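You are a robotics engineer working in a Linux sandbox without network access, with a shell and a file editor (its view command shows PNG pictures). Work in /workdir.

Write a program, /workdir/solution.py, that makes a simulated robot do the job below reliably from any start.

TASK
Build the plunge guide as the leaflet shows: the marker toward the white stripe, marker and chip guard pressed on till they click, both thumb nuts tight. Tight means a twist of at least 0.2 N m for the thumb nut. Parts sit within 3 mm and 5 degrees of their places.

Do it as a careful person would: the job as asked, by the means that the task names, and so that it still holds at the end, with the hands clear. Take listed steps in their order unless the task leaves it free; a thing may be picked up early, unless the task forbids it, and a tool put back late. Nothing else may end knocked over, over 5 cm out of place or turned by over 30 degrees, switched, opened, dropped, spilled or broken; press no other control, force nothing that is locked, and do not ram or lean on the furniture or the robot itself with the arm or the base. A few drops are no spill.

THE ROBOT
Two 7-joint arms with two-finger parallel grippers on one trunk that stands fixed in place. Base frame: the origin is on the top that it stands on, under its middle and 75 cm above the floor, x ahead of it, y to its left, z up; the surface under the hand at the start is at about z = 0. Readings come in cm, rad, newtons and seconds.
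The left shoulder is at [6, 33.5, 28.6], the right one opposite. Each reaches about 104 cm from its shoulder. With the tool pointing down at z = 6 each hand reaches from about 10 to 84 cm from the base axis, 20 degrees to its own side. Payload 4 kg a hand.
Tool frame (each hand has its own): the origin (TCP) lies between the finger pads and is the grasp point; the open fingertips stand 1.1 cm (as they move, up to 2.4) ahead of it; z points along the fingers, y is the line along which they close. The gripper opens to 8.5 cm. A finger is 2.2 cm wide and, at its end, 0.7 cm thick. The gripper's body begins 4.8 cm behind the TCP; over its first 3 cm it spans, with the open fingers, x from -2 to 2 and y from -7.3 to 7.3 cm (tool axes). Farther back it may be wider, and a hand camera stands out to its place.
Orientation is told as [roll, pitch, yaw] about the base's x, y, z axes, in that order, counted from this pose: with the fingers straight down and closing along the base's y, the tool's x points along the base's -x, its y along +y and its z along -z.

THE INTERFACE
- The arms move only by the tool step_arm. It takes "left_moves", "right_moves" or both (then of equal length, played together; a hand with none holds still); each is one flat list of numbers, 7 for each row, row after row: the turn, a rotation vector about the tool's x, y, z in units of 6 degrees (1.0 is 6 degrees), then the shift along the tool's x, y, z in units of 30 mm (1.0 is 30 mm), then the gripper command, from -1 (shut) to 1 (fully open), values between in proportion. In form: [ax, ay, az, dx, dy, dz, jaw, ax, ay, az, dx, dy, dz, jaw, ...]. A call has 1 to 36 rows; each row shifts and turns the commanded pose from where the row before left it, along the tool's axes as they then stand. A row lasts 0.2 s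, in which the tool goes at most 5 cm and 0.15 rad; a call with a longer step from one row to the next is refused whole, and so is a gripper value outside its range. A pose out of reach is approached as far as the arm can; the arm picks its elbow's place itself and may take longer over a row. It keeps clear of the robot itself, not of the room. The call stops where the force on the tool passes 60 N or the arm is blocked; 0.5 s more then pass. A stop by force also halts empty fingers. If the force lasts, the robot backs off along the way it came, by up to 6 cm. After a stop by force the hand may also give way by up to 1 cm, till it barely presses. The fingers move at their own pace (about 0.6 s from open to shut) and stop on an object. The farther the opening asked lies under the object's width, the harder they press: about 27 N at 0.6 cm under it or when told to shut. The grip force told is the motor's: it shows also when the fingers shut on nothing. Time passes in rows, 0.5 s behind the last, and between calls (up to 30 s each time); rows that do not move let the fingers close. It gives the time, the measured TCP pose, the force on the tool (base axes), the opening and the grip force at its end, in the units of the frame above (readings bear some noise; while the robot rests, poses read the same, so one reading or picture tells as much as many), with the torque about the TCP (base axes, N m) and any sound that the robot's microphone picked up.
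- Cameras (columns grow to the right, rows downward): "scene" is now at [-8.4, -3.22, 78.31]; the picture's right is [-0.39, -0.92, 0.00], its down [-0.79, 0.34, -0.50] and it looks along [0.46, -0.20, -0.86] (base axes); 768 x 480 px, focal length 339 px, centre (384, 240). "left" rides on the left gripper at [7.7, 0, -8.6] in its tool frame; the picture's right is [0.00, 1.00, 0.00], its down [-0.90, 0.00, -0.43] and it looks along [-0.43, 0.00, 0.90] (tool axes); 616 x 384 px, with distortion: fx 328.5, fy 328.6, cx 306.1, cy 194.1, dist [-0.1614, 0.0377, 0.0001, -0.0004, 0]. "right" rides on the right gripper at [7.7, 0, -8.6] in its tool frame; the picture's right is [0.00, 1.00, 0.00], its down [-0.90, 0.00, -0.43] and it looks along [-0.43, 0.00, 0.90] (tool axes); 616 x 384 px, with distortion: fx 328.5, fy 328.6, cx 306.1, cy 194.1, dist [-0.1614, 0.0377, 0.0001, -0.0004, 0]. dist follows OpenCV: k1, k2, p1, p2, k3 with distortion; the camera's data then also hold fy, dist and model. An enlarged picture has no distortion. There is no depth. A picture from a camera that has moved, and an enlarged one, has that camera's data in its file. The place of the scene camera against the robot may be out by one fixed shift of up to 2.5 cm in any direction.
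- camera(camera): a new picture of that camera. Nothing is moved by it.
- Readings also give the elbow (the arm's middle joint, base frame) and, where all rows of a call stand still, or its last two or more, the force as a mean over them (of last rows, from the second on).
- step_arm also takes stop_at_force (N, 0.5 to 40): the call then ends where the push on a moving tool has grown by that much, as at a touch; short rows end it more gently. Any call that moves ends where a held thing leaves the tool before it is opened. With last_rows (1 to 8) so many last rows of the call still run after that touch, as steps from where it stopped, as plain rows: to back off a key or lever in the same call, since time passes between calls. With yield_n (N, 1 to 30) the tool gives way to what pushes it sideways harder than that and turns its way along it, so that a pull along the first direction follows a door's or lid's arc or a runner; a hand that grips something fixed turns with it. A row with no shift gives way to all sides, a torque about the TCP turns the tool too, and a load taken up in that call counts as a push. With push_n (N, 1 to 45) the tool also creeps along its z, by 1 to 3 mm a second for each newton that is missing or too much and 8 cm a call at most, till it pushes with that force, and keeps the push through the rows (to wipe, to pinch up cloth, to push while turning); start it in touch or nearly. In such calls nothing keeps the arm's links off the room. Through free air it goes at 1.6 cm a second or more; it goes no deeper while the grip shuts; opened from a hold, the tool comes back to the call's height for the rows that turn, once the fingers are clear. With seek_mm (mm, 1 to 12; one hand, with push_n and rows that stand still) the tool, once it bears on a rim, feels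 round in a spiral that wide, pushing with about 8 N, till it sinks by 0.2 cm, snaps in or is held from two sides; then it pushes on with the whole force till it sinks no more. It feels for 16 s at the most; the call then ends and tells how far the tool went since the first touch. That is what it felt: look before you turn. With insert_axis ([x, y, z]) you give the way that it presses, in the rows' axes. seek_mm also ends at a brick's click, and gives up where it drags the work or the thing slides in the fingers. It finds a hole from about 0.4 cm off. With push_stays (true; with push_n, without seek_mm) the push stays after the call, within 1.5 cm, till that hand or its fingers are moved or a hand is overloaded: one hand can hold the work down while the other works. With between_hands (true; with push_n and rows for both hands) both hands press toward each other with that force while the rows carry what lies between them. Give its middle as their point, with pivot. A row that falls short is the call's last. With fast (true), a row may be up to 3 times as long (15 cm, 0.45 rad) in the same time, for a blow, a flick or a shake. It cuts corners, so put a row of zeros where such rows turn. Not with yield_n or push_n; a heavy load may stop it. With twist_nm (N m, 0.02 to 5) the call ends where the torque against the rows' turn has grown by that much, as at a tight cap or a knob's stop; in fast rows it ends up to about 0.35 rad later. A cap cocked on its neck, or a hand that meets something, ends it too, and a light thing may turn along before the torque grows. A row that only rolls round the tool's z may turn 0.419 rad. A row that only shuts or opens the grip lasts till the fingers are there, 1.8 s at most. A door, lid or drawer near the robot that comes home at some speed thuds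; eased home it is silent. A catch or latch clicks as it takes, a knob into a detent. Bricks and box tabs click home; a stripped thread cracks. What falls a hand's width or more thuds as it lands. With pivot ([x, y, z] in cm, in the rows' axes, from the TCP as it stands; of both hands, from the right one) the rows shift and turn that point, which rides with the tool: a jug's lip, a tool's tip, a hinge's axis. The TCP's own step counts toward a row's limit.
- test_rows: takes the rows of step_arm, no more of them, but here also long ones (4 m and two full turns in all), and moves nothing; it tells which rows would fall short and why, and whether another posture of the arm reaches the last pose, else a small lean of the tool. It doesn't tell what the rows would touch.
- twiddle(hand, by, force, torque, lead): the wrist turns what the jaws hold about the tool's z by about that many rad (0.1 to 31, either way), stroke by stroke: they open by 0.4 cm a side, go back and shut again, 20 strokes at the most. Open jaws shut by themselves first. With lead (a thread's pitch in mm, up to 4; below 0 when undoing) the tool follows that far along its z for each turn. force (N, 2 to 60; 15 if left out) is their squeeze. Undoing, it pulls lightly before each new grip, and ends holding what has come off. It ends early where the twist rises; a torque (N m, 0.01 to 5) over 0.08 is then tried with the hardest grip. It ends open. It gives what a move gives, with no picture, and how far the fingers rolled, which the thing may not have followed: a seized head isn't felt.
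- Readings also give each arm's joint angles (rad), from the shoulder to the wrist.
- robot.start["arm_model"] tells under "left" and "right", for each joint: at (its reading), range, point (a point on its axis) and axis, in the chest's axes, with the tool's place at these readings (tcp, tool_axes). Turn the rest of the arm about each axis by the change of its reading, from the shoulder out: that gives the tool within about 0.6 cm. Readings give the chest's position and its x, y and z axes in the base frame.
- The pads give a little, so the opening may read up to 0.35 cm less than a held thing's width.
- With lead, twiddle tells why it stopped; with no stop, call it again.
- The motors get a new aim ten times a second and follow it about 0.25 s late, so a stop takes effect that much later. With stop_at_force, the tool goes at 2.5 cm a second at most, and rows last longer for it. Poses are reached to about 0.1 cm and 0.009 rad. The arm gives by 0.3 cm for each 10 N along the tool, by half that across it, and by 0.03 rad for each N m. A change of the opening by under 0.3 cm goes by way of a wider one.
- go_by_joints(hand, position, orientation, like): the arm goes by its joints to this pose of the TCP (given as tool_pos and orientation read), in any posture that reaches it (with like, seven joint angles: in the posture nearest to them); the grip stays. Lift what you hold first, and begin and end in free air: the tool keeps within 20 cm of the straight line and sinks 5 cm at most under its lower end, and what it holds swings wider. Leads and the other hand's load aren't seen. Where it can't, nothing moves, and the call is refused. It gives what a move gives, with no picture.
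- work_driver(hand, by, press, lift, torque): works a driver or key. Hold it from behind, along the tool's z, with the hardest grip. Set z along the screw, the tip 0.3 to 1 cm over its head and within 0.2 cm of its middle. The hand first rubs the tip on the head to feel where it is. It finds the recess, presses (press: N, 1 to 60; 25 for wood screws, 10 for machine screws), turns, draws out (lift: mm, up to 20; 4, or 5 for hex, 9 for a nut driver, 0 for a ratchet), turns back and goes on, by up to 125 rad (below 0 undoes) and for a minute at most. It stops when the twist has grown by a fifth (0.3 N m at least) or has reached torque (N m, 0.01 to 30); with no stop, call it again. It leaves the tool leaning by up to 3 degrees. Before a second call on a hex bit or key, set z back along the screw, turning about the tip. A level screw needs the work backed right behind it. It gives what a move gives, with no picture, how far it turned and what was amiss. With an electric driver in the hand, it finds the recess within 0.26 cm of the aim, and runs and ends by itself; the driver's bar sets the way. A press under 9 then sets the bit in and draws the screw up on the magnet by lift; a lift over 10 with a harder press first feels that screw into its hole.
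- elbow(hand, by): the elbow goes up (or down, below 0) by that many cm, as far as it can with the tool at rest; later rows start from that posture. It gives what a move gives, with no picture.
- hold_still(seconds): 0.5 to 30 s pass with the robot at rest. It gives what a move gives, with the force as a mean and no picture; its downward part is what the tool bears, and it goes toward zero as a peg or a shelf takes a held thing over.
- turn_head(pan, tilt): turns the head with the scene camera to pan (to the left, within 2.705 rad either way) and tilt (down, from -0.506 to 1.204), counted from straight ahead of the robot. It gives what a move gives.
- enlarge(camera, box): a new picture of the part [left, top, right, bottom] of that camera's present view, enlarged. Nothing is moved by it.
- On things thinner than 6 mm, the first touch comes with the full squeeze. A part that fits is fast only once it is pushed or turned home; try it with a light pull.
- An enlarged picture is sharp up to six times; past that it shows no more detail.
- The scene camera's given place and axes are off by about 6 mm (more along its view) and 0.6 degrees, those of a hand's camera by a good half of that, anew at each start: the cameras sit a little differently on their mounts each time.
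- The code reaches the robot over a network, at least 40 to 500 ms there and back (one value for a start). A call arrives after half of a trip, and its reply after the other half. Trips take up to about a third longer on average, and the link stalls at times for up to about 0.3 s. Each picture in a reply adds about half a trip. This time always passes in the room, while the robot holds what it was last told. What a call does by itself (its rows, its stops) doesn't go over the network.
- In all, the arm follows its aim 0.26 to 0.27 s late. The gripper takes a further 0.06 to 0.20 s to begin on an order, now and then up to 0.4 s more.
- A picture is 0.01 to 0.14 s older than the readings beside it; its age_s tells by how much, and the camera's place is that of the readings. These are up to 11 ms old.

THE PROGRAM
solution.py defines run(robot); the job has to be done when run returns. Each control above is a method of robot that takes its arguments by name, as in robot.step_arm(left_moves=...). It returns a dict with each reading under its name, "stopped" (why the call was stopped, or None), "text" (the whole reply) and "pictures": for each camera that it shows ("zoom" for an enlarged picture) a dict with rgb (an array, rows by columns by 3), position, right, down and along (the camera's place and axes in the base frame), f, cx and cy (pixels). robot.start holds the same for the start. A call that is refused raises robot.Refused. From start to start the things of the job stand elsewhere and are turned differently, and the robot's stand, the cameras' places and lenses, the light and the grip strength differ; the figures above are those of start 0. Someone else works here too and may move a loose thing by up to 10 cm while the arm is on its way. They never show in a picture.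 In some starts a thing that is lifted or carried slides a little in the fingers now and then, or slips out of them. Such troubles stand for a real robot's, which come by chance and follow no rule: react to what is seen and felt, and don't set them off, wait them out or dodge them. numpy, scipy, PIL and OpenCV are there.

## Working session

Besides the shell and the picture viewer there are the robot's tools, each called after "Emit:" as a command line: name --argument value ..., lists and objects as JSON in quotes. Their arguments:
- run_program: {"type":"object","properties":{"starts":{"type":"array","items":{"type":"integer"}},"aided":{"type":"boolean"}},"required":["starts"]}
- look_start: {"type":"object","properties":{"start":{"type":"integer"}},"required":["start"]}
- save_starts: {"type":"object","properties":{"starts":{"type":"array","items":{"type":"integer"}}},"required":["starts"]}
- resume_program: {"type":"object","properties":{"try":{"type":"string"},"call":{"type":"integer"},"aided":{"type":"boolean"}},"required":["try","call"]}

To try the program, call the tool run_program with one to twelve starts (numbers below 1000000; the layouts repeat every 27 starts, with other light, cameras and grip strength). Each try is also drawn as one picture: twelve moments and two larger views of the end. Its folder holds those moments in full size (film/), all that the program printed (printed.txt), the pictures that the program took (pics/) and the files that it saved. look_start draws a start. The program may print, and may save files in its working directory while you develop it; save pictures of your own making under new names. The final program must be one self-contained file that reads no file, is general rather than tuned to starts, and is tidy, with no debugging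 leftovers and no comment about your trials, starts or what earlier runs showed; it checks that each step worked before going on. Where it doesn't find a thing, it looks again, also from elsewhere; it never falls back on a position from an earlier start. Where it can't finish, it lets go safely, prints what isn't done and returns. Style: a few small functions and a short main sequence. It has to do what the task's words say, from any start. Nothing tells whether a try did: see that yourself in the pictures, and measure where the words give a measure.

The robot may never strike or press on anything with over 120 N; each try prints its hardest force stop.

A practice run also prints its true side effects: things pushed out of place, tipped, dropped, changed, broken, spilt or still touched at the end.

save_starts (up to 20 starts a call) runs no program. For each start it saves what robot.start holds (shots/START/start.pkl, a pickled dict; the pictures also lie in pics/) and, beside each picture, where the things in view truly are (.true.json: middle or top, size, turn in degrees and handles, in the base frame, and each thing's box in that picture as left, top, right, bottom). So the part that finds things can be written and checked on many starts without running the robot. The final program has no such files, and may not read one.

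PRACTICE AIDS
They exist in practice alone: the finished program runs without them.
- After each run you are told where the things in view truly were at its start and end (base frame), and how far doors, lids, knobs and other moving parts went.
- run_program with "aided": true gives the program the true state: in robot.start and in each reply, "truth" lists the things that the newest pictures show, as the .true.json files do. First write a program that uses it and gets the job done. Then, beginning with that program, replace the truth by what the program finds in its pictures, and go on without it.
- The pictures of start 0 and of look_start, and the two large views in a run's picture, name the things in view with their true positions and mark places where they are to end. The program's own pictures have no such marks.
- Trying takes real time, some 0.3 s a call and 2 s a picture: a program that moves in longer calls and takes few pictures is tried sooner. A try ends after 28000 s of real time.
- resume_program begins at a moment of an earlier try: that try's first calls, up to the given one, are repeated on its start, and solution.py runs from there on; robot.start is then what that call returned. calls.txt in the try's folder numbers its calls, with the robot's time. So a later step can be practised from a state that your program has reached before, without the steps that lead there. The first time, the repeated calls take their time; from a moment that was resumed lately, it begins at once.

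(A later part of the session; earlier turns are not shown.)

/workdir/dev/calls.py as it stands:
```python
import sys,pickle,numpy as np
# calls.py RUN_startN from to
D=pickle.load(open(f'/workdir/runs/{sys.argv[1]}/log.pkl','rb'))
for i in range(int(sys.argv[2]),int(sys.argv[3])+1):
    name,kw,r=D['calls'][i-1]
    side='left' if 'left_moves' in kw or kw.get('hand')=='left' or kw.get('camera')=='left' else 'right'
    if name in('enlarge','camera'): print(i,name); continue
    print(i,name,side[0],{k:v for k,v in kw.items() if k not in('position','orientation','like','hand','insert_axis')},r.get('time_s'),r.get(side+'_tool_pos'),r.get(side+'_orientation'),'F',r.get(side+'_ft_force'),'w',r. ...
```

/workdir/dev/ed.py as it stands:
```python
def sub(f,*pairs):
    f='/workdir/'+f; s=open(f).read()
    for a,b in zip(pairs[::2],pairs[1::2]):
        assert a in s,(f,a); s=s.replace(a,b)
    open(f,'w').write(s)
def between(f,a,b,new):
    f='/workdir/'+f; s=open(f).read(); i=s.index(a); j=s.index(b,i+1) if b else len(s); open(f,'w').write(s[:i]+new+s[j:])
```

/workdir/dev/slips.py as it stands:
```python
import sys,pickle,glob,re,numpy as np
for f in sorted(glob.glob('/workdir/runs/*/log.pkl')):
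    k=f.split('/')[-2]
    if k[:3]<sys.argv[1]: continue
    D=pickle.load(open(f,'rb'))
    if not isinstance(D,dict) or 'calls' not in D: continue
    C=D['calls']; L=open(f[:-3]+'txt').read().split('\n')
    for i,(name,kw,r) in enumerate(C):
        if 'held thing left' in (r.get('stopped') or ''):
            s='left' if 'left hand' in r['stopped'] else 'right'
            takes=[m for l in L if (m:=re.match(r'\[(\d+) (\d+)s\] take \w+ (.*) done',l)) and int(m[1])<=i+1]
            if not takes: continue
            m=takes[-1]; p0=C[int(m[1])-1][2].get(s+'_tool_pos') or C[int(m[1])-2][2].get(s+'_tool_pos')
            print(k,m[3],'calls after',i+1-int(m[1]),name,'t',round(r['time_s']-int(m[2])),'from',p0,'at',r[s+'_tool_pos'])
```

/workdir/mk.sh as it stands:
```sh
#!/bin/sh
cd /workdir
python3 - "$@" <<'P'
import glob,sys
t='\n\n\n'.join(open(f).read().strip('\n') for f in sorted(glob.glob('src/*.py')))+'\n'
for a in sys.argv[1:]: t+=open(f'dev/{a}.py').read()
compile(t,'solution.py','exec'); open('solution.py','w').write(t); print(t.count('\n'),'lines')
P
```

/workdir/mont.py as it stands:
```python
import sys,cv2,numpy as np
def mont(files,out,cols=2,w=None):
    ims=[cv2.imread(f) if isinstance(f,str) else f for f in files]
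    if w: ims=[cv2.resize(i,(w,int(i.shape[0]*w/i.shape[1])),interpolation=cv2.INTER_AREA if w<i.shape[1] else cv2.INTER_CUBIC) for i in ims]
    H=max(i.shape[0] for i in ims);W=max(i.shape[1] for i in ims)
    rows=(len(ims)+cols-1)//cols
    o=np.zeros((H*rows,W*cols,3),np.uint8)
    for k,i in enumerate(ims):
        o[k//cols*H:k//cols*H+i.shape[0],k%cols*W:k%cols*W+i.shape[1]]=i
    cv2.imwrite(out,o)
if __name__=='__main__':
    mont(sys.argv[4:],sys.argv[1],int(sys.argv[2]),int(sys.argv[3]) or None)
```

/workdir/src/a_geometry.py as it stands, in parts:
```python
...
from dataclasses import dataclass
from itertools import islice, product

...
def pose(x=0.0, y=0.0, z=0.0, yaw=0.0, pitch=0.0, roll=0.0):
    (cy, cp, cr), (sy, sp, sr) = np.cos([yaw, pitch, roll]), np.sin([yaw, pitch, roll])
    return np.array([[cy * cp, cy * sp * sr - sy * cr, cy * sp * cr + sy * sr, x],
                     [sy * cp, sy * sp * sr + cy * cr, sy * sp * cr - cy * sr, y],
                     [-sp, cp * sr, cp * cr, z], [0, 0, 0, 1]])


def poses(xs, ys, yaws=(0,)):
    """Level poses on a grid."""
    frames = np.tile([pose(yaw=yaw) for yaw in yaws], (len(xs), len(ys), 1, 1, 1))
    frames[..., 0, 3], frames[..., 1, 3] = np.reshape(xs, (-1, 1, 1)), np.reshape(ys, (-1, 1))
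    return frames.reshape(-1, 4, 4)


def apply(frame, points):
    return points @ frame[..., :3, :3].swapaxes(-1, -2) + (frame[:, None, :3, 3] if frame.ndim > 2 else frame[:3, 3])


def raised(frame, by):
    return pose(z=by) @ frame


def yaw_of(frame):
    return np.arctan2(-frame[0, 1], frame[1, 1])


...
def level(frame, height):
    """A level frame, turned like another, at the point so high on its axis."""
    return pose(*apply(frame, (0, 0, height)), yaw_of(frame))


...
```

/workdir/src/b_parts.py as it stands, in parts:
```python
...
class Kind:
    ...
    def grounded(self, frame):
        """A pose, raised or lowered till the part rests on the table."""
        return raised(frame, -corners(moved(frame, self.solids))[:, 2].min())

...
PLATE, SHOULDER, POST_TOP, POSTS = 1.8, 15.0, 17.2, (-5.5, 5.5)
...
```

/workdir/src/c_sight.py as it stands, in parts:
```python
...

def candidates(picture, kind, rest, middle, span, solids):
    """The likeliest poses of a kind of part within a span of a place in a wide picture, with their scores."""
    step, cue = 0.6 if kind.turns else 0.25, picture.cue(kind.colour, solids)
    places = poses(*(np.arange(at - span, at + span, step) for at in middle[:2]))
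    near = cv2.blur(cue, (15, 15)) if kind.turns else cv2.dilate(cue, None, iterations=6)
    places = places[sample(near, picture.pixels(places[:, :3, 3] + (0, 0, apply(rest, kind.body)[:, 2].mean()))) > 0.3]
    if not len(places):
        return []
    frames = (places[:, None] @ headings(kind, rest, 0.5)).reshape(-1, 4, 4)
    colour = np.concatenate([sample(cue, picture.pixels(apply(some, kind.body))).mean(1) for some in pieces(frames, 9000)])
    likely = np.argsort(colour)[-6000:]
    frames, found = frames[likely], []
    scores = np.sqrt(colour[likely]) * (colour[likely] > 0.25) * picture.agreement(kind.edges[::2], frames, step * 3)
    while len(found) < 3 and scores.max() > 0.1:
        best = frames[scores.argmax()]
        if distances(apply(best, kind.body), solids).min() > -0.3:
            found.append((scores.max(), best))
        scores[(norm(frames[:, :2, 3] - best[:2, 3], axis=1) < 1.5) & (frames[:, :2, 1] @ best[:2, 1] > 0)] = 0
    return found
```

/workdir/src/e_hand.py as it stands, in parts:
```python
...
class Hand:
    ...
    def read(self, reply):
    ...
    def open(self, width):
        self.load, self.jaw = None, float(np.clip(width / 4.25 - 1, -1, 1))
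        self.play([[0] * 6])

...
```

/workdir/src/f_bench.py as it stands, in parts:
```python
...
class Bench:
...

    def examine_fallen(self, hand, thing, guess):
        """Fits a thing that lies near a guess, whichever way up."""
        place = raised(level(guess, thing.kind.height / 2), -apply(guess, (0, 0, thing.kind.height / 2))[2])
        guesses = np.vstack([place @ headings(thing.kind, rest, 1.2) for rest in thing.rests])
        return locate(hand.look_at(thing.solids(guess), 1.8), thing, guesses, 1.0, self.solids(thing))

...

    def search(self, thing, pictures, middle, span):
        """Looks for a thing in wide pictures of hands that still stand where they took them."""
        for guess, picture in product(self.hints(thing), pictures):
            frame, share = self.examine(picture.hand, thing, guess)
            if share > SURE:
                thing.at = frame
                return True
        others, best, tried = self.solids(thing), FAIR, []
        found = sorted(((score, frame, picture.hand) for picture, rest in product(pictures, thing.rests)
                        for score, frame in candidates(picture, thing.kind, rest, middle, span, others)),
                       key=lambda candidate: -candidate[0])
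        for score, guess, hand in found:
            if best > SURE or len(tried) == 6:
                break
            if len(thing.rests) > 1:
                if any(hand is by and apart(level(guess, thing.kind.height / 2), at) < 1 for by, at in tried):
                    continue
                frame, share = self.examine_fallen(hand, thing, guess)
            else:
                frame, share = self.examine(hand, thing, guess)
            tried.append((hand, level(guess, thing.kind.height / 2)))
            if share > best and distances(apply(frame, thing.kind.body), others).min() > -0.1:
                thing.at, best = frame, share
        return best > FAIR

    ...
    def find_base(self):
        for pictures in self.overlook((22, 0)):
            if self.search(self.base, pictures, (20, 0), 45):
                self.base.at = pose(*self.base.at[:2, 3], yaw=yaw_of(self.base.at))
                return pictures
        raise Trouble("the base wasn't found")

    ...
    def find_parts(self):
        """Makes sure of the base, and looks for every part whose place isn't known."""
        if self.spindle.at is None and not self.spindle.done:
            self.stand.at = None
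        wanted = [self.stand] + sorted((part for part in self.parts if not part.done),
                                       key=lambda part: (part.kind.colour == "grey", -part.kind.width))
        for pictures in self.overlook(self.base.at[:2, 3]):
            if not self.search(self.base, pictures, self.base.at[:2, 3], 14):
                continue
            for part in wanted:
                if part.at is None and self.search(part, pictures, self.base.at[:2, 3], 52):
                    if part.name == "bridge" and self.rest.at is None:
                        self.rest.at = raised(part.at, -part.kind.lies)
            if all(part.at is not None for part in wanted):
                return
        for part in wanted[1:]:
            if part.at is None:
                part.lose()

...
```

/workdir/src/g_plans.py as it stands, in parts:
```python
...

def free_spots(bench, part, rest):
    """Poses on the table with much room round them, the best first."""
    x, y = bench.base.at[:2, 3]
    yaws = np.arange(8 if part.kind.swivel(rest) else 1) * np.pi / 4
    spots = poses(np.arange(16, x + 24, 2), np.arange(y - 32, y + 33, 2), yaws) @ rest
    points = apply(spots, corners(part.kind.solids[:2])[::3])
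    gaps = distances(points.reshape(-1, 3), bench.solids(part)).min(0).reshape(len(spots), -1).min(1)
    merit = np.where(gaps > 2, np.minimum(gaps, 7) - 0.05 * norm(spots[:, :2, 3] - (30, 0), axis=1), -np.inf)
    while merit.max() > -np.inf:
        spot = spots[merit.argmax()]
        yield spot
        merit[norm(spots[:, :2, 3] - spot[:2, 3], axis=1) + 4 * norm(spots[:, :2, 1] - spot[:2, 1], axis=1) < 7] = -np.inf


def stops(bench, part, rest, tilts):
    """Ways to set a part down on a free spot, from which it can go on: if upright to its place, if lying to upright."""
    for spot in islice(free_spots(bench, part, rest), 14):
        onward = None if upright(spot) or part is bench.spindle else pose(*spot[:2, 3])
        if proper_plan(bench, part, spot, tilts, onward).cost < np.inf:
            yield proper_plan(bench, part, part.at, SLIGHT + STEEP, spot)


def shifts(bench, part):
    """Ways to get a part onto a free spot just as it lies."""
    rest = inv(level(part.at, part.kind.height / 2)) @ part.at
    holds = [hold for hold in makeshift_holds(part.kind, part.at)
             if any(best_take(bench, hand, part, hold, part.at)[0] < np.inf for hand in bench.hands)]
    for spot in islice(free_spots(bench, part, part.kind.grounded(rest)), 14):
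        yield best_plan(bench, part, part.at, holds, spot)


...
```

```bash
cd /workdir && cat > /tmp/e.py <<'E'
exec(open('/workdir/dev/ed.py').read())
sub('src/g_plans.py','''    while merit.max() > -np.inf:
        spot = spots[merit.argmax()]
''','''    for _ in range(10 + 4 * len(yaws)):
        if merit.max() == -np.inf:
            break
        spot = spots[merit.argmax()]
''','islice(free_spots(bench, part, rest), 14)','free_spots(bench, part, rest)','islice(free_spots(bench, part, part.kind.grounded(rest)), 14)','free_spots(bench, part, part.kind.grounded(rest))')
sub('src/a_geometry.py','import islice, product','import product')
# parts that lie on the plate
sub('src/c_sight.py','''def candidates(picture, kind, rest, middle, span, solids):
    """The likeliest poses of a kind of part within a span of a place in a wide picture, with their scores."""
    step, cue = 0.6 if kind.turns else 0.25, picture.cue(kind.colour, solids)
    places = poses(*(np.arange(at - span, at + span, step) for at in middle[:2]))
''','''def candidates(picture, kind, rest, area, solids):
    """The likeliest poses of a kind of part in a wide picture, with their scores. The area is a frame and its half sizes."""
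    floor, halves = area
    step = 0.6 if kind.turns else 0.25
    cue = picture.cue(kind.colour, [(at, size) for at, size in solids if at[2, 3] > floor[2, 3]])
    places = floor @ poses(*(np.arange(-half, half, step) for half in halves))
''')
sub('src/f_bench.py','def search(self, thing, pictures, middle, span):','def search(self, thing, pictures, area):',
 'candidates(picture, thing.kind, rest, middle, span, others)','candidates(picture, thing.kind, rest, area, others)',
 'self.search(self.base, pictures, (20, 0), 45)','self.search(self.base, pictures, (pose(20), (45, 45)))',
 '''            if not self.search(self.base, pictures, self.base.at[:2, 3], 14):
                continue
            for part in wanted:
                if part.at is None and self.search(part, pictures, self.base.at[:2, 3], 52):
                    if part.name == "bridge" and self.rest.at is None:
                        self.rest.at = raised(part.at, -part.kind.lies)
''','''            if not self.search(self.base, pictures, (self.base.at, (14, 14))):
                continue
            table, plate = (pose(*self.base.at[:2, 3]), (52, 52)), (raised(self.base.at, PLATE), (8.5, 5.5))
            for part in wanted:
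                if part.at is None:
                    self.search(part, pictures, [table] + [plate] * part.dropped)
                if part.name == "bridge" and part.at is not None and self.rest.at is None:
                    self.rest.at = raised(part.at, -part.kind.lies)
''','''        place = raised(level(guess, thing.kind.height / 2), -apply(guess, (0, 0, thing.kind.height / 2))[2])
''','''        place = pose(*level(guess, thing.kind.height / 2)[:2, 3], floor, yaw_of(guess))
''','def examine_fallen(self, hand, thing, guess):','def examine_fallen(self, hand, thing, guess, floor):')
sub('src/f_bench.py','def search(self, thing, pictures, area):','def search(self, thing, pictures, areas):','(pose(20), (45, 45)))','[(pose(20), (45, 45))])','(self.base.at, (14, 14)))','[(self.base.at, (14, 14))])',
'''        found = sorted(((score, frame, picture.hand) for picture, rest in product(pictures, thing.rests)
''','''        found = sorted(((score, frame, area[0][2, 3], picture.hand) for picture, rest, area in product(pictures, thing.rests, areas)
''','for score, guess, hand in found:','for score, guess, floor, hand in found:','self.examine_fallen(hand, thing, guess)','self.examine_fallen(hand, thing, guess, floor)')
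E
python3 /tmp/e.py; ./mk.sh; python3 dev/mc.py 62 47 62; sed -n '/def search/,/def overlook/p' src/f_bench.py
```

```text
1295 lines
OK 62 L4 bearing p180 [13. 11.] touch True l15 l10 r3 4
NONE 47 L1 spindle p86 [ 9. -2.] touch True 13
OK 62 L4 bearing p180 [13. 11.] touch True l15 l10 r3 4
    def search(self, thing, pictures, areas):
        """Looks for a thing in wide pictures of hands that still stand where they took them."""
        for guess, picture in product(self.hints(thing), pictures):
            frame, share = self.examine(picture.hand, thing, guess)
            if share > SURE:
                thing.at = frame
                return True
        others, best, tried = self.solids(thing), FAIR, []
        found = sorted(((score, frame, area[0][2, 3], picture.hand) for picture, rest, area in product(pictures, thing.rests, areas)
                        for score, frame in candidates(picture, thing.kind, rest, area, others)),
                       key=lambda candidate: -candidate[0])
        for score, guess, floor, hand in found:
            if best > SURE or len(tried) == 6:
                break
            if len(thing.rests) > 1:
                if any(hand is by and apart(level(guess, thing.kind.height / 2), at) < 1 for by, at in tried):
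                    continue
                frame, share = self.examine_fallen(hand, thing, guess, floor)
            else:
                frame, share = self.examine(hand, thing, guess)
            tried.append((hand, level(guess, thing.kind.height / 2)))
            if share > best and distances(apply(frame, thing.kind.body), others).min() > -0.1:
                thing.at, best = frame, share
        return best > FAIR

    def overlook(self, middle):
```

```bash
cd /workdir && ./mk.sh wrap
```

```text
1362 lines
```

Emit:
run_program --starts '[17,18,19,20,21,22,23,24,25,26]'

```text
start 17: the program ran to its end; ended at 504 s after 251 calls; force stops 0; side effects: none; picture: runs/018_start17/film.png
truly, at the start (base frame, cm): plunge guide base middle [26.7, 18.1, 8.6], turned -90.0 degrees; drill bush middle [14.3, 24.3, 1.4], turned -123.0 degrees; green spring middle [26.8, 31.4, 2.8], turned -98.0 degrees; green spring middle [20.0, 32.0, 2.8], turned -5.0 degrees; guide carriage middle [11.8, 2.7, 1.5], turned -97.0 degrees; drill spindle middle [35.1, 39.4, 7.8], turned -110.0 degrees; guide bridge middle [29.4, -12.9, 1.6], turned 1.0 degrees; chip guard middle [21.0, 43.6, 1.7], turned -71.0 degrees; tracking marker middle [26.3, -20.0, 1.7], turned -92.0 degrees; thumb nut middle [34.5, 1.1, 0.9], turned -101.0 degrees; thumb nut middle [40.0, -2.4, 0.9], turned -64.0 degrees; leaflet middle [54.5, 15.5, 13.3], turned -91.0 degrees; spindle stand middle [35.1, 39.3, 3.0], turned -110.0 degrees; bridge rest middle [29.4, -12.9, 0.5], turned -1.0 degrees
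truly, at the end (base frame, cm): plunge guide base middle [26.7, 18.1, 8.6], turned -90.0 degrees; drill bush middle [20.0, -1.7, 1.4], turned -93.0 degrees; green spring middle [26.8, 31.4, 2.8], turned -98.0 degrees; green spring middle [20.0, 32.0, 2.8], turned -5.0 degrees; guide carriage middle [11.8, 2.7, 1.5], turned -97.0 degrees; flanged bearing middle [22.9, 50.9, 1.2], turned -69.0 degrees; drill spindle middle [35.1, 39.4, 7.8], turned -110.0 degrees; guide bridge middle [29.4, -12.9, 1.6], turned 1.0 degrees; chip guard middle [21.0, 43.6, 1.7], turned -71.0 degrees; tracking marker middle [26.3, -20.0, 1.7], turned -92.0 degrees; thumb nut middle [34.5, 1.1, 0.9], turned -101.0 degrees; thumb nut middle [40.0, -2.4, 0.9], turned -64.0 degrees
trouble: the drill bush slipped out
trouble: the fingers missed the drill bush
trouble: the fingers missed the drill bush
trouble: the fingers missed the drill bush
trouble: the fingers missed the drill bush
trouble: the fingers missed the drill bush
trouble: the fingers missed the drill bush
trouble: the drill bush isn't where it was
the drill bush can't be fitted; not done: drill bush, chip guard, spring, spring, carriage, marker, bearing, spindle, bridge, thumb nut, thumb nut

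start 18: the program ran to its end; ended at 1079 s after 381 calls; force stops 0; side effects: none; picture: runs/018_start18/film.png
truly, at the start (base frame, cm): plunge guide base middle [23.0, 9.4, 8.6], turned -113.0 degrees; drill bush middle [11.5, 17.6, 1.4], turned -99.0 degrees; green spring middle [34.8, 16.0, 2.8], turned -95.0 degrees; green spring middle [35.4, 28.7, 2.8], turned -36.0 degrees; guide carriage middle [19.5, -12.5, 1.5], turned -101.0 degrees; flanged bearing middle [24.5, 43.5, 1.2], turned -115.0 degrees; drill spindle middle [33.8, 38.3, 7.8], turned -94.0 degrees; guide bridge middle [32.3, -28.1, 1.6], turned 21.0 degrees; chip guard middle [19.0, 34.5, 1.7], turned -98.0 degrees; tracking marker middle [10.1, -24.1, 1.7], turned -75.0 degrees; thumb nut middle [35.7, 0.0, 0.9], turned -66.0 degrees; thumb nut middle [30.9, -14.1, 0.9], turned -75.0 degrees; leaflet middle [53.5, 8.1, 13.3], turned -95.0 degrees; spindle stand middle [33.8, 38.2, 3.0], turned -94.0 degrees; bridge rest middle [32.3, -28.1, 0.5], turned 19.0 degrees
truly, at the end (base frame, cm): plunge guide base middle [22.9, 9.5, 8.6], turned -113.0 degrees; drill bush middle [23.0, 9.5, 1.8], turned -55.0 degrees; green spring middle [20.8, 4.4, 4.6], turned -101.0 degrees; green spring middle [25.0, 14.6, 4.6], turned -36.0 degrees; guide carriage middle [21.5, 10.1, 8.8], turned -112.0 degrees; flanged bearing middle [23.0, 9.5, 10.3], turned 151.0 degrees; drill spindle middle [23.0, 9.5, 9.7], turned -112.0 degrees; guide bridge middle [22.9, 9.5, 15.6], turned 67.0 degrees; chip guard middle [22.9, 9.5, 3.5], turned 13.0 degrees; tracking marker middle [19.2, 11.0, 10.2], turned 67.0 degrees; thumb nut middle [20.8, 4.4, 17.1], turned -19.0 degrees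; thumb nut middle [25.1, 14.5, 17.1], turned -103.0 degrees
trouble: the carriage slipped out

start 19: the program ran to its end; ended at 1494 s after 577 calls; force stops 0; side effects: none; picture: runs/018_start19/film.png
truly, at the start (base frame, cm): plunge guide base middle [21.2, 19.4, 8.6], turned -82.0 degrees; drill bush middle [20.4, 33.3, 1.4], turned -121.0 degrees; green spring middle [28.1, 32.0, 2.8], turned -101.0 degrees; green spring middle [37.7, 36.2, 2.8], turned -12.0 degrees; guide carriage middle [23.0, -2.9, 1.5], turned -89.0 degrees; drill spindle middle [34.5, 50.1, 7.8], turned -112.0 degrees; guide bridge middle [30.8, -15.0, 1.6], turned 0.0 degrees; chip guard middle [19.0, 44.2, 1.7], turned -114.0 degrees; tracking marker middle [20.0, -26.0, 1.7], turned -83.0 degrees; thumb nut middle [31.5, 10.2, 0.9], turned -114.0 degrees; thumb nut middle [36.1, -0.5, 0.9], turned -127.0 degrees; leaflet middle [55.6, 22.4, 13.3], turned -91.0 degrees; spindle stand middle [34.5, 50.0, 3.0], turned -112.0 degrees; bridge rest middle [30.8, -15.0, 0.5], turned -2.0 degrees
truly, at the end (base frame, cm): plunge guide base middle [21.2, 19.4, 8.6], turned -82.0 degrees; drill bush middle [21.2, 19.4, 1.8], turned -82.0 degrees; green spring middle [22.0, 14.0, 4.6], turned -102.0 degrees; green spring middle [20.5, 24.8, 4.6], turned -36.0 degrees; guide carriage middle [19.6, 19.2, 8.8], turned -82.0 degrees; flanged bearing middle [21.2, 19.4, 10.3], turned 29.0 degrees; drill spindle middle [21.2, 19.4, 9.7], turned -172.0 degrees; guide bridge middle [21.2, 19.4, 15.6], turned -82.0 degrees; chip guard middle [21.2, 19.4, 3.5], turned 178.0 degrees; tracking marker middle [17.3, 18.8, 10.2], turned 75.0 degrees; thumb nut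 middle [20.4, 24.8, 17.1], turned -35.0 degrees; thumb nut middle [22.0, 14.0, 17.1], turned -40.0 degrees
trouble: the fingers missed the drill bush
trouble: the drill bush slipped out
trouble: the bearing slipped out
trouble: the bearing isn't where it was
trouble: the base isn't where it was

start 20: the program ran to its end; ended at 842 s after 337 calls; force stops 0; side effects: none; picture: runs/018_start20/film.png
truly, at the start (base frame, cm): plunge guide base middle [26.9, -10.1, 8.6], turned -84.0 degrees; drill bush middle [14.2, -0.6, 1.4], turned -122.0 degrees; green spring middle [19.7, 4.9, 2.8], turned -60.0 degrees; green spring middle [26.1, 12.1, 2.8], turned -41.0 degrees; guide carriage middle [9.3, -16.6, 1.5], turned -128.0 degrees; flanged bearing middle [9.2, 15.5, 1.2], turned -126.0 degrees; drill spindle middle [28.3, 22.7, 7.8], turned -101.0 degrees; guide bridge middle [19.9, -33.7, 1.6], turned 36.0 degrees; chip guard middle [16.3, 11.4, 1.7], turned -91.0 degrees; tracking marker middle [26.9, -51.8, 1.7], turned -58.0 degrees; thumb nut middle [31.1, -26.0, 0.9], turned -99.0 degrees; thumb nut middle [36.7, -35.7, 0.9], turned -112.0 degrees; leaflet middle [49.3, -6.2, 13.3], turned -103.0 degrees; spindle stand middle [28.3, 22.6, 3.0], turned -101.0 degrees; bridge rest middle [19.9, -33.7, 0.5], turned 34.0 degrees
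truly, at the end (base frame, cm): plunge guide base middle [26.9, -10.1, 8.6], turned -84.0 degrees; drill bush middle [27.0, -10.1, 1.8], turned -10.0 degrees; green spring middle [26.3, -4.5, 4.6], turned -84.0 degrees; green spring middle [27.5, -15.5, 4.6], turned -61.0 degrees; guide carriage middle [25.3, -10.2, 8.8], turned -84.0 degrees; flanged bearing middle [26.9, -10.1, 10.3], turned -73.0 degrees; drill spindle middle [26.9, -10.1, 9.7], turned -160.0 degrees; guide bridge middle [26.9, -10.1, 15.6], turned 96.0 degrees; chip guard middle [26.9, -10.1, 3.5], turned -115.0 degrees; tracking marker middle [23.0, -10.5, 10.2], turned -7.0 degrees; thumb nut middle [26.3, -4.6, 17.1], turned -35.0 degrees; thumb nut middle [27.5, -15.5, 17.1], turned 17.0 degrees

start 21: the program ran to its end; ended at 332 s after 197 calls; force stops 0; side effects: none; picture: runs/018_start21/film.png
truly, at the start (base frame, cm): plunge guide base middle [24.2, 10.6, 8.6], turned -86.0 degrees; drill bush middle [13.7, 21.1, 1.4], turned -56.0 degrees; green spring middle [14.6, 16.0, 2.8], turned -69.0 degrees; green spring middle [36.8, 30.5, 2.8], turned -56.0 degrees; guide carriage middle [11.5, -0.1, 1.5], turned -79.0 degrees; flanged bearing middle [30.4, 35.6, 1.2], turned -57.0 degrees; drill spindle middle [40.0, 37.8, 7.8], turned -103.0 degrees; guide bridge middle [13.1, -19.5, 1.6], turned -32.0 degrees; chip guard middle [25.4, 27.6, 1.7], turned -67.0 degrees; tracking marker middle [30.0, -23.3, 1.7], turned -87.0 degrees; thumb nut middle [22.3, -9.1, 0.9], turned -113.0 degrees; thumb nut middle [29.2, -12.3, 0.9], turned -61.0 degrees; leaflet middle [49.4, 0.0, 13.3], turned -107.0 degrees; spindle stand middle [40.0, 37.7, 3.0],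 turned -103.0 degrees
truly, at the end (base frame, cm): plunge guide base middle [24.2, 10.5, 8.6], turned -86.0 degrees; drill bush middle [24.2, 10.4, 1.8], turned 36.0 degrees; green spring middle [24.7, 5.0, 4.6], turned -80.0 degrees; green spring middle [23.8, 15.9, 4.6], turned -135.0 degrees; guide carriage middle [11.5, -0.1, 1.5], turned -79.0 degrees; flanged bearing middle [30.4, 35.6, 1.2], turned -57.0 degrees; drill spindle middle [40.0, 37.8, 7.8], turned -103.0 degrees; guide bridge middle [13.1, -19.5, 1.6], turned -32.0 degrees; chip guard middle [24.2, 10.5, 3.5], turned -92.0 degrees; tracking marker middle [30.0, -23.3, 1.7], turned -87.0 degrees; thumb nut middle [22.3, -9.1, 0.9], turned -113.0 degrees; thumb nut middle [29.2, -12.3, 0.9], turned -61.0 degrees
trouble: no hand can take the carriage to its place
trouble: no hand can take the carriage to its place
trouble: no hand can take the carriage to its place
trouble: no hand can take the carriage to its place
trouble: no hand can take the carriage to its place
trouble: no hand can take the carriage to its place
trouble: no hand can take the carriage to its place
trouble: no hand can take the carriage to its place
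trouble: no hand can take the carriage to its place
the carriage can't be fitted; not done: carriage, marker, bearing, spindle, bridge, thumb nut, thumb nut

start 22: the program ran to its end; ended at 934 s after 381 calls; force stops 0; side effects: none; picture: runs/018_start22/film.png
truly, at the start (base frame, cm): plunge guide base middle [19.8, 19.0, 8.6], turned -109.0 degrees; drill bush middle [15.9, 34.0, 1.4], turned -101.0 degrees; green spring middle [36.3, 19.7, 2.8], turned -61.0 degrees; green spring middle [32.7, 40.3, 2.8], turned -50.0 degrees; guide carriage middle [17.9, -1.9, 1.5], turned -108.0 degrees; drill spindle middle [29.9, 48.0, 7.8], turned -52.0 degrees; guide bridge middle [30.2, -17.2, 1.6], turned -30.0 degrees; chip guard middle [23.3, 37.7, 1.7], turned -97.0 degrees; tracking marker middle [11.3, -12.7, 1.7], turned -89.0 degrees; thumb nut middle [26.6, 1.4, 0.9], turned -93.0 degrees; thumb nut middle [33.2, -2.9, 0.9], turned -115.0 degrees; spindle stand middle [30.0, 47.9, 3.0], turned -52.0 degrees; leaflet middle [53.7, 24.8, 13.3], turned -83.0 degrees; bridge rest middle [30.2, -17.2, 0.5], turned -32.0 degrees
truly, at the end (base frame, cm): plunge guide base middle [19.8, 19.0, 8.6], turned -108.0 degrees; drill bush middle [19.8, 19.0, 1.8], turned 14.0 degrees; green spring middle [21.5, 24.2, 4.6], turned -51.0 degrees; green spring middle [18.0, 13.7, 4.6], turned -164.0 degrees; guide carriage middle [18.3, 19.5, 8.8], turned -108.0 degrees; flanged bearing middle [19.8, 18.9, 10.3], turned 167.0 degrees; drill spindle middle [19.8, 18.9, 9.7], turned -153.0 degrees; guide bridge middle [19.7, 19.0, 15.6], turned 72.0 degrees; chip guard middle [19.8, 19.0, 3.5], turned -162.0 degrees; tracking marker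 middle [16.0, 20.2, 10.2], turned 13.0 degrees; thumb nut middle [21.5, 24.2, 17.1], turned -48.0 degrees; thumb nut middle [18.0, 13.8, 17.1], turned -78.0 degrees

start 23: the program ran to its end; ended at 932 s after 381 calls; force stops 0; side effects: none; picture: runs/018_start23/film.png
truly, at the start (base frame, cm): plunge guide base middle [26.9, 19.0, 8.6], turned -76.0 degrees; drill bush middle [14.0, 28.4, 1.4], turned -79.0 degrees; green spring middle [23.6, 31.7, 2.8], turned -66.0 degrees; green spring middle [29.6, 42.6, 2.8], turned -10.0 degrees; guide carriage middle [19.1, -2.5, 1.5], turned -104.0 degrees; drill spindle middle [26.1, 52.2, 7.8], turned -94.0 degrees; guide bridge middle [33.8, -9.6, 1.6], turned 4.0 degrees; chip guard middle [22.2, 39.2, 1.7], turned -73.0 degrees; tracking marker middle [11.3, -20.6, 1.7], turned -110.0 degrees; thumb nut middle [31.7, 4.4, 0.9], turned -84.0 degrees; thumb nut middle [36.1, -1.4, 0.9], turned -92.0 degrees; leaflet middle [48.1, 27.2, 13.3], turned -89.0 degrees; spindle stand middle [26.0, 52.1, 3.0], turned -94.0 degrees; bridge rest middle [33.8, -9.6, 0.5], turned 2.0 degrees
truly, at the end (base frame, cm): plunge guide base middle [26.9, 18.9, 8.6], turned -76.0 degrees; drill bush middle [26.9, 18.9, 1.8], turned -18.0 degrees; green spring middle [25.5, 24.3, 4.6], turned -59.0 degrees; green spring middle [28.3, 13.6, 4.6], turned -66.0 degrees; guide carriage middle [25.4, 18.6, 8.8], turned -76.0 degrees; flanged bearing middle [26.9, 19.0, 10.3], turned 118.0 degrees; drill spindle middle [26.9, 19.0, 9.7], turned -152.0 degrees; guide bridge middle [26.9, 19.0, 15.6], turned 104.0 degrees; chip guard middle [26.9, 18.9, 3.5], turned -44.0 degrees; tracking marker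 middle [23.0, 18.0, 10.2], turned -110.0 degrees; thumb nut middle [28.2, 13.6, 17.1], turned -88.0 degrees; thumb nut middle [25.5, 24.3, 17.1], turned -6.0 degrees

start 24: the program ran to its end; ended at 1121 s after 473 calls; force stops 0; side effects: none; picture: runs/018_start24/film.png
truly, at the start (base frame, cm): plunge guide base middle [24.3, 10.4, 8.6], turned -93.0 degrees; drill bush middle [7.6, 15.0, 1.4], turned -96.0 degrees; green spring middle [31.8, 24.3, 2.8], turned -113.0 degrees; green spring middle [26.4, 29.2, 2.8], turned -35.0 degrees; guide carriage middle [22.6, -8.3, 1.5], turned -95.0 degrees; drill spindle middle [30.3, 42.5, 7.8], turned -88.0 degrees; guide bridge middle [30.4, -24.8, 1.6], turned -24.0 degrees; chip guard middle [15.8, 30.1, 1.7], turned -115.0 degrees; tracking marker middle [15.1, -30.8, 1.7], turned -78.0 degrees; thumb nut middle [30.0, -4.1, 0.9], turned -97.0 degrees; thumb nut middle [30.6, -12.1, 0.9], turned -85.0 degrees; leaflet middle [50.0, 15.2, 13.3], turned -76.0 degrees; spindle stand middle [30.3, 42.4, 3.0], turned -88.0 degrees; bridge rest middle [30.4, -24.8, 0.5], turned -26.0 degrees
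truly, at the end (base frame, cm): plunge guide base middle [24.3, 10.4, 8.6], turned -93.0 degrees; drill bush middle [24.3, 10.4, 1.8], turned -56.0 degrees; green spring middle [24.5, 15.9, 4.6], turned 85.0 degrees; green spring middle [24.0, 4.9, 4.6], turned -63.0 degrees; guide carriage middle [22.7, 10.5, 8.8], turned -93.0 degrees; flanged bearing middle [24.4, 10.5, 10.3], turned -138.0 degrees; drill spindle middle [24.4, 10.4, 9.7], turned -152.0 degrees; guide bridge middle [24.3, 10.4, 15.6], turned 87.0 degrees; chip guard middle [24.3, 10.4, 3.5], turned -14.0 degrees; tracking marker middle [20.3, 10.6, 10.2], turned 129.0 degrees; thumb nut middle [24.0, 4.9, 17.1], turned -92.0 degrees; thumb nut middle [24.6, 15.9, 17.1], turned -94.0 degrees
trouble: the spring slipped out
trouble: the spring slipped out
trouble: the spring isn't where it was

start 25: the program ran to its end; ended at 974 s after 369 calls; force stops 0; side effects: none; picture: runs/018_start25/film.png
truly, at the start (base frame, cm): plunge guide base middle [22.8, 19.5, 8.6], turned -99.0 degrees; drill bush middle [33.4, 23.6, 1.4], turned -65.0 degrees; green spring middle [34.6, 30.2, 2.8], turned -99.0 degrees; green spring middle [28.8, 33.9, 2.8], turned -50.0 degrees; guide carriage middle [19.1, 0.8, 1.5], turned -80.0 degrees; drill spindle middle [35.5, 38.1, 7.8], turned -83.0 degrees; guide bridge middle [25.4, -14.0, 1.6], turned -6.0 degrees; chip guard middle [21.9, 41.7, 1.7], turned -111.0 degrees; tracking marker middle [17.1, -24.2, 1.7], turned -67.0 degrees; thumb nut middle [31.0, 3.9, 0.9], turned -90.0 degrees; thumb nut middle [36.6, 8.7, 0.9], turned -114.0 degrees; leaflet middle [53.2, 14.5, 13.3], turned -87.0 degrees; spindle stand middle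 [35.5, 38.0, 3.0], turned -83.0 degrees; bridge rest middle [25.4, -14.0, 0.5], turned -8.0 degrees
truly, at the end (base frame, cm): plunge guide base middle [22.8, 19.6, 8.6], turned -99.0 degrees; drill bush middle [22.8, 19.6, 1.8], turned -37.0 degrees; green spring middle [22.0, 14.2, 4.6], turned -69.0 degrees; green spring middle [23.6, 25.1, 4.6], turned -19.0 degrees; guide carriage middle [21.2, 19.8, 8.8], turned -99.0 degrees; flanged bearing middle [22.8, 19.6, 10.3], turned 104.0 degrees; drill spindle middle [22.8, 19.6, 9.7], turned -114.0 degrees; guide bridge middle [22.8, 19.6, 15.6], turned -99.0 degrees; chip guard middle [22.8, 19.6, 3.5], turned -75.0 degrees; tracking marker middle [18.8, 20.2, 10.2], turned -46.0 degrees; thumb nut middle [23.6, 25.0, 17.1], turned -88.0 degrees; thumb nut middle [21.9, 14.1, 17.1], turned -118.0 degrees
trouble: the fingers missed the drill bush

start 26: the program ran to its end; ended at 354 s after 202 calls; force stops 0; side effects: none; picture: runs/018_start26/film.png
truly, at the start (base frame, cm): plunge guide base middle [23.0, 7.7, 8.6], turned -95.0 degrees; drill bush middle [12.5, 21.7, 1.4], turned -65.0 degrees; green spring middle [28.9, 23.5, 2.8], turned -65.0 degrees; green spring middle [26.7, 31.2, 2.8], turned -49.0 degrees; guide carriage middle [10.7, 1.8, 1.5], turned -89.0 degrees; flanged bearing middle [14.2, 34.8, 1.2], turned -71.0 degrees; drill spindle middle [27.3, 40.0, 7.8], turned -65.0 degrees; guide bridge middle [14.6, -17.3, 1.6], turned 33.0 degrees; chip guard middle [20.8, 24.5, 1.7], turned -62.0 degrees; tracking marker middle [15.5, -26.0, 1.7], turned -93.0 degrees; thumb nut middle [24.5, -8.6, 0.9], turned -93.0 degrees; thumb nut middle [29.9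, -10.4, 0.9], turned -115.0 degrees; spindle stand middle [27.3, 40.0, 3.0], turned -65.0 degrees; leaflet middle [50.3, 0.6, 13.3], turned -106.0 degrees
truly, at the end (base frame, cm): plunge guide base middle [23.0, 7.7, 8.6], turned -95.0 degrees; drill bush middle [23.0, 7.7, 1.8], turned -9.0 degrees; green spring middle [23.5, 13.2, 4.6], turned -60.0 degrees; green spring middle [22.4, 2.2, 4.6], turned -31.0 degrees; guide carriage middle [10.7, 1.8, 1.5], turned -89.0 degrees; flanged bearing middle [14.2, 34.8, 1.2], turned -71.0 degrees; drill spindle middle [27.3, 40.0, 7.8], turned -65.0 degrees; guide bridge middle [14.6, -17.3, 1.6], turned 33.0 degrees; chip guard middle [23.0, 7.7, 3.5], turned -97.0 degrees; tracking marker middle [15.5, -26.0, 1.7], turned -93.0 degrees; thumb nut middle [24.5, -8.6, 0.9], turned -93.0 degrees; thumb nut middle [29.9, -10.4, 0.9], turned -115.0 degrees
trouble: no hand can take the carriage to its place
trouble: no hand can take the carriage to its place
trouble: no hand can take the carriage to its place
trouble: no hand can take the carriage to its place
trouble: no hand can take the carriage to its place
trouble: no hand can take the carriage to its place
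trouble: no hand can take the carriage to its place
trouble: no hand can take the carriage to its place
trouble: no hand can take the carriage to its place
the carriage can't be fitted; not done: carriage, marker, bearing, spindle, bridge, thumb nut, thumb nut
```

```bash
cd /workdir && python3 dev/story.py 018 17 18 19 24 25 && python3 dev/slips.py 018
```

```text
== 018_start17
   86 > step_arm stopped in row 1 (left hand): the held thing left the tool
   86 RELEASE the drill bush slipped out
      found #64 drill bush 0.77 [20.04 -1.74 0. ] p0 None
   101 plan drill bush done right 0 cost 4.4 via None
   109 RELEASE the fingers missed the drill bush
      found #85 drill bush 0.79 [20.29 -1.81 0. ] p0 None
   123 plan drill bush done left 0 cost 5.2 via None
   131 RELEASE the fingers missed the drill bush
      found #101 drill bush 0.82 [20.32 -1.79 0. ] p0 None
   144 plan drill bush done right 0 cost 6.4 via None
   152 RELEASE the fingers missed the drill bush
      found #113 drill bush 0.73 [20.46 -1.8 0. ] p0 None
   168 plan drill bush done left 0 cost 7.2 via None
   176 RELEASE the fingers missed the drill bush
      found #140 drill bush 0.82 [20.43 -1.81 0. ] p0 None
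   188 plan drill bush done right 0 cost 8.4 via None
   196 RELEASE the fingers missed the drill bush
      found #168 drill bush 0.77 [20.51 -1.83 0. ] p0 None
   212 plan drill bush done left 0 cost 9.2 via None
   220 RELEASE the fingers missed the drill bush
      found #180 drill bush 0.75 [20.57 -1.83 0. ] p0 None
   232 plan drill bush done right 0 cost 10.4 via None
   236 RELEASE the drill bush isn't where it was
      found #196 drill bush 0.81 [20.57 -1.77 0. ] p0 None
   249 RELEASE the drill bush can't be fitted
   251 END real 848
== 018_start18
   179 > step_arm stopped in row 4 (left hand): the held thing left the tool
   179 RELEASE the carriage slipped out
      found #72 carriage 0.75 [ 20.84 -13.24 0. ] p0 None
   190 plan carriage done right 10 cost 1.8 via None
   340 press left done 5 z 19.82
   341 press left done 5 z 19.79
   370 press right done 5 z 19.74
   371 press right done 5 z 19.67
   381 END real 1956
== 018_start19
   67 RELEASE the fingers missed the drill bush
      found #35 drill bush 0.95 [31.13 21.41 0. ] p0 None
   78 plan drill bush done right 0 cost 6.4 via None
   88 RELEASE the drill bush slipped out
      found #45 drill bush 0.87 [32.24 19.93 0.84] p72 None
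   99 plan drill bush done left 30 cost 8.3 via [36. 19.334 0. ]
   111 SLID [-0.06 0. 0.05] [0. 1.3 0. ]
   116 plan drill bush done right 0 cost 8.4 via None
   138 > step_arm the right tool went since the first touch: [-0.09, -0.1, 0.03] | stopped in row 5 (right hand): it sank and bears again, or is held fro
   138 press right done 12 z 4.80
   184 press right done 8 z 5.12
   185 press right done 14 z 5.04
   186 press right done 20 z 4.63
   290 press right done 8 z 11.96
   291 press right done 14 z 11.89
   292 press right done 20 z 11.84
   292 click_on right done False off [-0.27 0.25 0.53] (0,)
   305 press right done 8 z 11.77
   306 press right done 14 z 11.75
   307 press right done 20 z 11.71
   307 click_on right done False off [0. 0.26 0.64] (0,)
   320 press right done 8 z 11.74
   321 press right done 14 z 11.60
   322 press right done 20 z 10.97
   337 > step_arm stopped in row 5 (left hand): the held thing left the tool
   337 RELEASE the bearing slipped out
      found #123 bearing 0.80 [19.42 13.12 2.94] p72 None
   351 plan bearing done right 40 cost 12.1 via [26. 1.335 0. ]
   356 RELEASE the bearing isn't where it was
      found #146 bearing 0.76 [ 5.23 51.43 2.4 ] p180 None
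   371 plan bearing done right 120 cost 14.2 via [24.8 -0.674 1.6 ]
   387 SLID [0.09 0.01 0.25] [ 0. -1. -0.]
   392 plan bearing done left 50 cost 12.2 via [26. 1.326 0. ]
   410 plan bearing done right 0 cost 6.5 via None
   475 RELEASE the base isn't where it was
   492 plan bridge done left 0 cost 0.8 via None
   510 SLID [-0.03 0.01 -0.14] [-0. -0.7 -0.1]
   540 press right done 5 z 19.81
   541 press right done 5 z 19.78
   567 press right done 5 z 19.74
   568 press right done 5 z 19.70
   577 END real 2375
== 018_start24
   130 RELEASE the spring slipped out
   131 > go_by_joints stopped (right hand): the held thing left the tool
      found #56 spring 0.65 [19.54 27.05 1.12] p90 None
   139 plan spring done left 40 cost 12.0 via [ 40. -13.742 0. ]
   161 plan spring done right 0 cost 3.3 via None
   176 SLID [-0.03 -0.01 -0.09] [-0.1 1.3 -0. ]
   198 > go_by_joints heard: thud | stopped (right hand): the held thing left the tool
   198 RELEASE the spring slipped out
      found #90 spring 0.88 [25.3 27.78 1.12] p90 None
   206 plan spring done right 90 cost 4.4 via [ 40.179 -15.737 1.12 ]
   225 plan spring done right 40 cost 13.2 via [ 40. -15.558 0. ]
   236 SLID [ 0.35 0.03 -0.14] [ 0. -3.6 -0.9]
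   241 plan spring done left 10 cost 2.4 via None
   246 RELEASE the spring isn't where it was
      found #108 spring 0.85 [ 39.06 -16.33 0. ] p0 None
   257 plan spring done left 10 cost 4.4 via None
   331 press left done 8 z 12.23
   434 press left done 5 z 19.89
   435 press left done 5 z 19.85
   463 press right done 5 z 19.74
   464 press right done 5 z 19.71
   473 END real 2015
== 018_start25
   49 RELEASE the fingers missed the drill bush
      found #30 drill bush 0.94 [31.53 17.89 0. ] p0 None
   60 plan drill bush done right 0 cost 4.4 via None
   331 press right done 5 z 19.87
   332 press right done 5 z 19.84
   359 press right done 5 z 19.75
   360 press right done 5 z 19.71
   369 END real 1759
018_start17 drill bush calls after 2 step_arm t 3 from [24.07, 0.21, 4.34] at [24.08, -0.02, 12.54]
018_start18 carriage calls after 1 step_arm t 3 from [21.15, -12.8, 3.49] at [21.12, -12.84, 11.58]
018_start19 bearing calls after 1 step_arm t 3 from [11.53, 49.2, 4.03] at [11.45, 49.2, 12.22]
018_start24 spring calls after 3 go_by_joints t 5 from [31.86, 24.28, 6.46] at [16.04, 18.69, 26.68]
018_start24 spring calls after 2 go_by_joints t 4 from [26.55, 29.3, 6.64] at [18.43, 16.33, 26.29]
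```

```bash
cd /workdir && grep -E "^\[(8[0-9]|10[0-9]) " runs/018_start17/log.txt | sed 's/  */ /g' | cut -c1-170; python3 dev/calls.py 018_start17 103 109; python3 dev/calls.py 018_start17 127 131; cat dev/sf.py
```

```text
[84 144s] fit#42 drill bush l 0.99 at [23.97 0.13 0. ] p0 d [ 0.03 -0. 0. ] [0. 0. 0.] 
[84 144s] fit#43 drill bush l 0.99 at [23.96 0.15 -0.04] p0 d [ 0.02 -0. -0.04] [-0. 0.2 0. ] 
[84 144s] take left drill bush done w 2.68 q [-1. 0.6 -0. 2.1 0. 0.5 -0. ] cpu 0.3
[86 147s] > step_arm stopped in row 1 (left hand): the held thing left the tool; the commanded pose is now the measured one
[86 147s] put left TROUBLE the drill bush slipped out
[86 147s] RELEASE the drill bush slipped out
[100 158s] fit#59 drill bush l 0.39 at [18.29 -1.91 1.35] p90 d [ 0. 0.26 -0. ] [-0.3 0. 0. ] 
[100 158s] fit#60 drill bush l 0.36 at [18.39 -1.75 1.35] p90 d [0. 0.17 0.01] [-0.3 0. 0. ] 
[100 158s] fit#61 drill bush l 0.43 at [17.96 -2.08 0.84] p72 d [0.01 0.07 0.02] [ 1. 0. -0.3] 
[100 158s] fit#62 drill bush l 0.32 at [16.22 -2.49 1.35] p90 d [ 0. -0.01 0.01] [-0.2 0. 0. ] 
[101 158s] fit#63 drill bush r 0.65 at [19.54 -1.74 2.8 ] p180 d [ 0.01 -0.02 0. ] [0. 0. 0.] 
[101 158s] fit#64 drill bush r 0.77 at [20.04 -1.74 0. ] p0 d [-0. -0.01 0. ] [0. 0. 0.] 
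[101 158s] fit#65 drill bush r 0.40 at [19.66 -0.84 1.35] p90 d [ 0. 0.04 -0. ] [ 3.5 0. -0. ] 
[101 158s] fit#66 drill bush r 0.35 at [19.34 -2.57 1.35] p90 d [ 0. 0.07 -0.02] [-2.4 0. 0. ] 
[101 158s] find_parts done cpu 21.1
[101 158s] plan drill bush done right 0 cost 4.4 via None cpu 0.5
[105 189s] fit#67 drill bush r 0.63 at [19.8 -1.3 0. ] p0 d [0.03 0.01 0. ] [0. 0. 0.] 
[109 194s] take right drill bush TROUBLE the fingers missed the drill bush
[109 194s] RELEASE the fingers missed the drill bush
103 step_arm r {'right_moves': 1} 184.9 [35.7, -3.85, 42.02] [0.002, 0.201, 3.14] F [-0.6, 0.2, 0.5] w 3.92 0.0 
104 go_by_joints r {} 188.6 [20.02, -1.76, 12.35] [0.002, 0.003, -1.873] F [-0.6, -0.1, 0.0] w 3.92 0.0 
105 enlarge
106 step_arm r {'right_moves': 2} 189.9 [19.78, -1.2, 6.86] [-0.005, -0.005, -1.877] F [0.5, -0.8, -0.1] w 3.92 0.1 
107 step_arm r {'right_moves': 6, 'stop_at_force': 6} 191.7 [19.83, -1.34, 4.23] [0.0, 0.002, -1.866] F [-0.4, -1.3, 0.0] w 3.92 0.0 
108 step_arm r {'right_moves': 1} 192.5 [19.92, -1.24, 4.36] [0.0, 0.004, -1.874] F [0.3, 0.6, -0.3] w 3.92 0.0 
109 step_arm r {'right_moves': 1} 193.7 [19.91, -1.24, 4.36] [0.0, 0.004, -1.874] F [0.1, 0.0, 0.8] w 1.72 23.1 
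127 enlarge
128 step_arm l {'left_moves': 2} 234.1 [19.99, -2.06, 6.75] [0.004, -0.002, 2.051] F [0.4, -0.5, 0.2] w 3.89 0.0 
129 step_arm l {'left_moves': 5, 'stop_at_force': 6} 235.7 [19.98, -2.21, 4.38] [0.004, -0.002, 2.051] F [-0.3, 0.0, 0.2] w 3.89 0.0 
130 step_arm l {'left_moves': 1} 236.6 [20.08, -2.26, 4.42] [-0.005, -0.003, 2.058] F [0.6, 0.2, 0.3] w 3.89 0.0 
131 step_arm l {'left_moves': 1} 237.8 [20.08, -2.26, 4.42] [-0.003, -0.003, 2.06] F [0.0, 0.3, -0.4] w 1.8 23.0 
exec(open('/workdir/dev/common.py').read())
ims=[]; re='-r' in sys.argv
for a in sys.argv[1:]:
    if a[0]=='-': continue
    if '_' in a: run=a
    elif a[0]=='p': ims.append(overlay(pic(run,int(a[1:])),label=a))
    else: ims.append(showfit(run,int(a),refit=re))
mont(ims,'/tmp/a.png',3 if len(ims)>4 else 2)
```

```bash
cd /workdir && python3 dev/sf.py 018_start17 63 64 67 85; cat dev/common.py
```

```text
import sys,time,pickle,glob,os,json
sys.path.insert(0,'/workdir'); sys.path.insert(0,'/workdir/dev')
from mont import mont
for f in sorted(glob.glob('/workdir/src/*.py')): exec(compile(open(f).read().replace('self.edges = np.vstack','self.groups = self.edges; self.edges = np.vstack'),f,'exec'))
NM={'plunge guide base':'base','green spring':'spring','guide carriage':'carriage','flanged bearing':'bearing','drill spindle':'spindle','guide bridge':'bridge','tracking marker':'marker','spindle stand':'stand'}
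def tpose(t):
    n=NM.get(t['name'],t['name']); T=pose(*t['centre'][:2],t['foot_top_z'][0],np.radians(t['yaw']))
    return n,(T@pose(y=1.6) if n=='carriage' else T)
def world(L):
    d={}
    for l in L:
        for t in l['truth'] or []: d[(t['name'],tuple(np.round(t['centre'])))]=t
    return [tpose(t) for t in d.values()]
def bgr(rgb): return cv2.cvtColor(rgb,cv2.COLOR_RGB2BGR)
np.set_printoptions(precision=3,suppress=True,linewidth=160)
class H:
    def __init__(s,l,mount=None): s.at=l['at']; s.width=l['width']; s.mount=l['mount'] if mount is None else mount; s.side=l['side']; s.calibrated=True
_L={}
def load(run):
    if run not in _L: _L[run]=pickle.load(open(f'/workdir/runs/{run}/log.pkl','rb'))
    return _L[run]
def pic(run,n,mount=None):
    l=load(run)['pics'][n]; return Picture({**l['pic'],'rgb':cv2.imdecode(l['pic']['rgb'],1)},H(l,mount))
def overlay(p,edges=None,T=None,solids=None,k=1.,label="",guess=None):
    im=cv2.resize(bgr(np.clip(255*(p.rgb/255)**.7,0,255).astype('u1')),None,fx=k,fy=k,interpolation=cv2.INTER_CUBIC)
    if edges is not None:
        e=p.shown(edges,T if guess is None else guess,solids)
        for u in p.trace(e,T)[0]: cv2.circle(im,tuple(int(v) for v in np.round(((u+.5)*k-.5)*8)),9,(0,255,255) ,-1,cv2.LINE_AA,3)
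    cv2.putText(im,label,(4,16),0,.55,(255,0,255),2); return im
def showfit(run,i,k=1.,refit=False):
    f=load(run)['fits'][i]; p=pic(run,f['pics'][0],f['mount']); e=f.get('edges',KINDS[f['name']].edges); T,sh=f['T'],f['share']
    if refit: T,sh=fit(p,e,f['guess'],f['pivot'],f['spread'],f['solids'],*f['a'],**f['k'])
    return overlay(p,e,T,f['solids'],k,f"{run[-3:]}#{i} {f['name']} {sh:.2f}",f["guess"])
```

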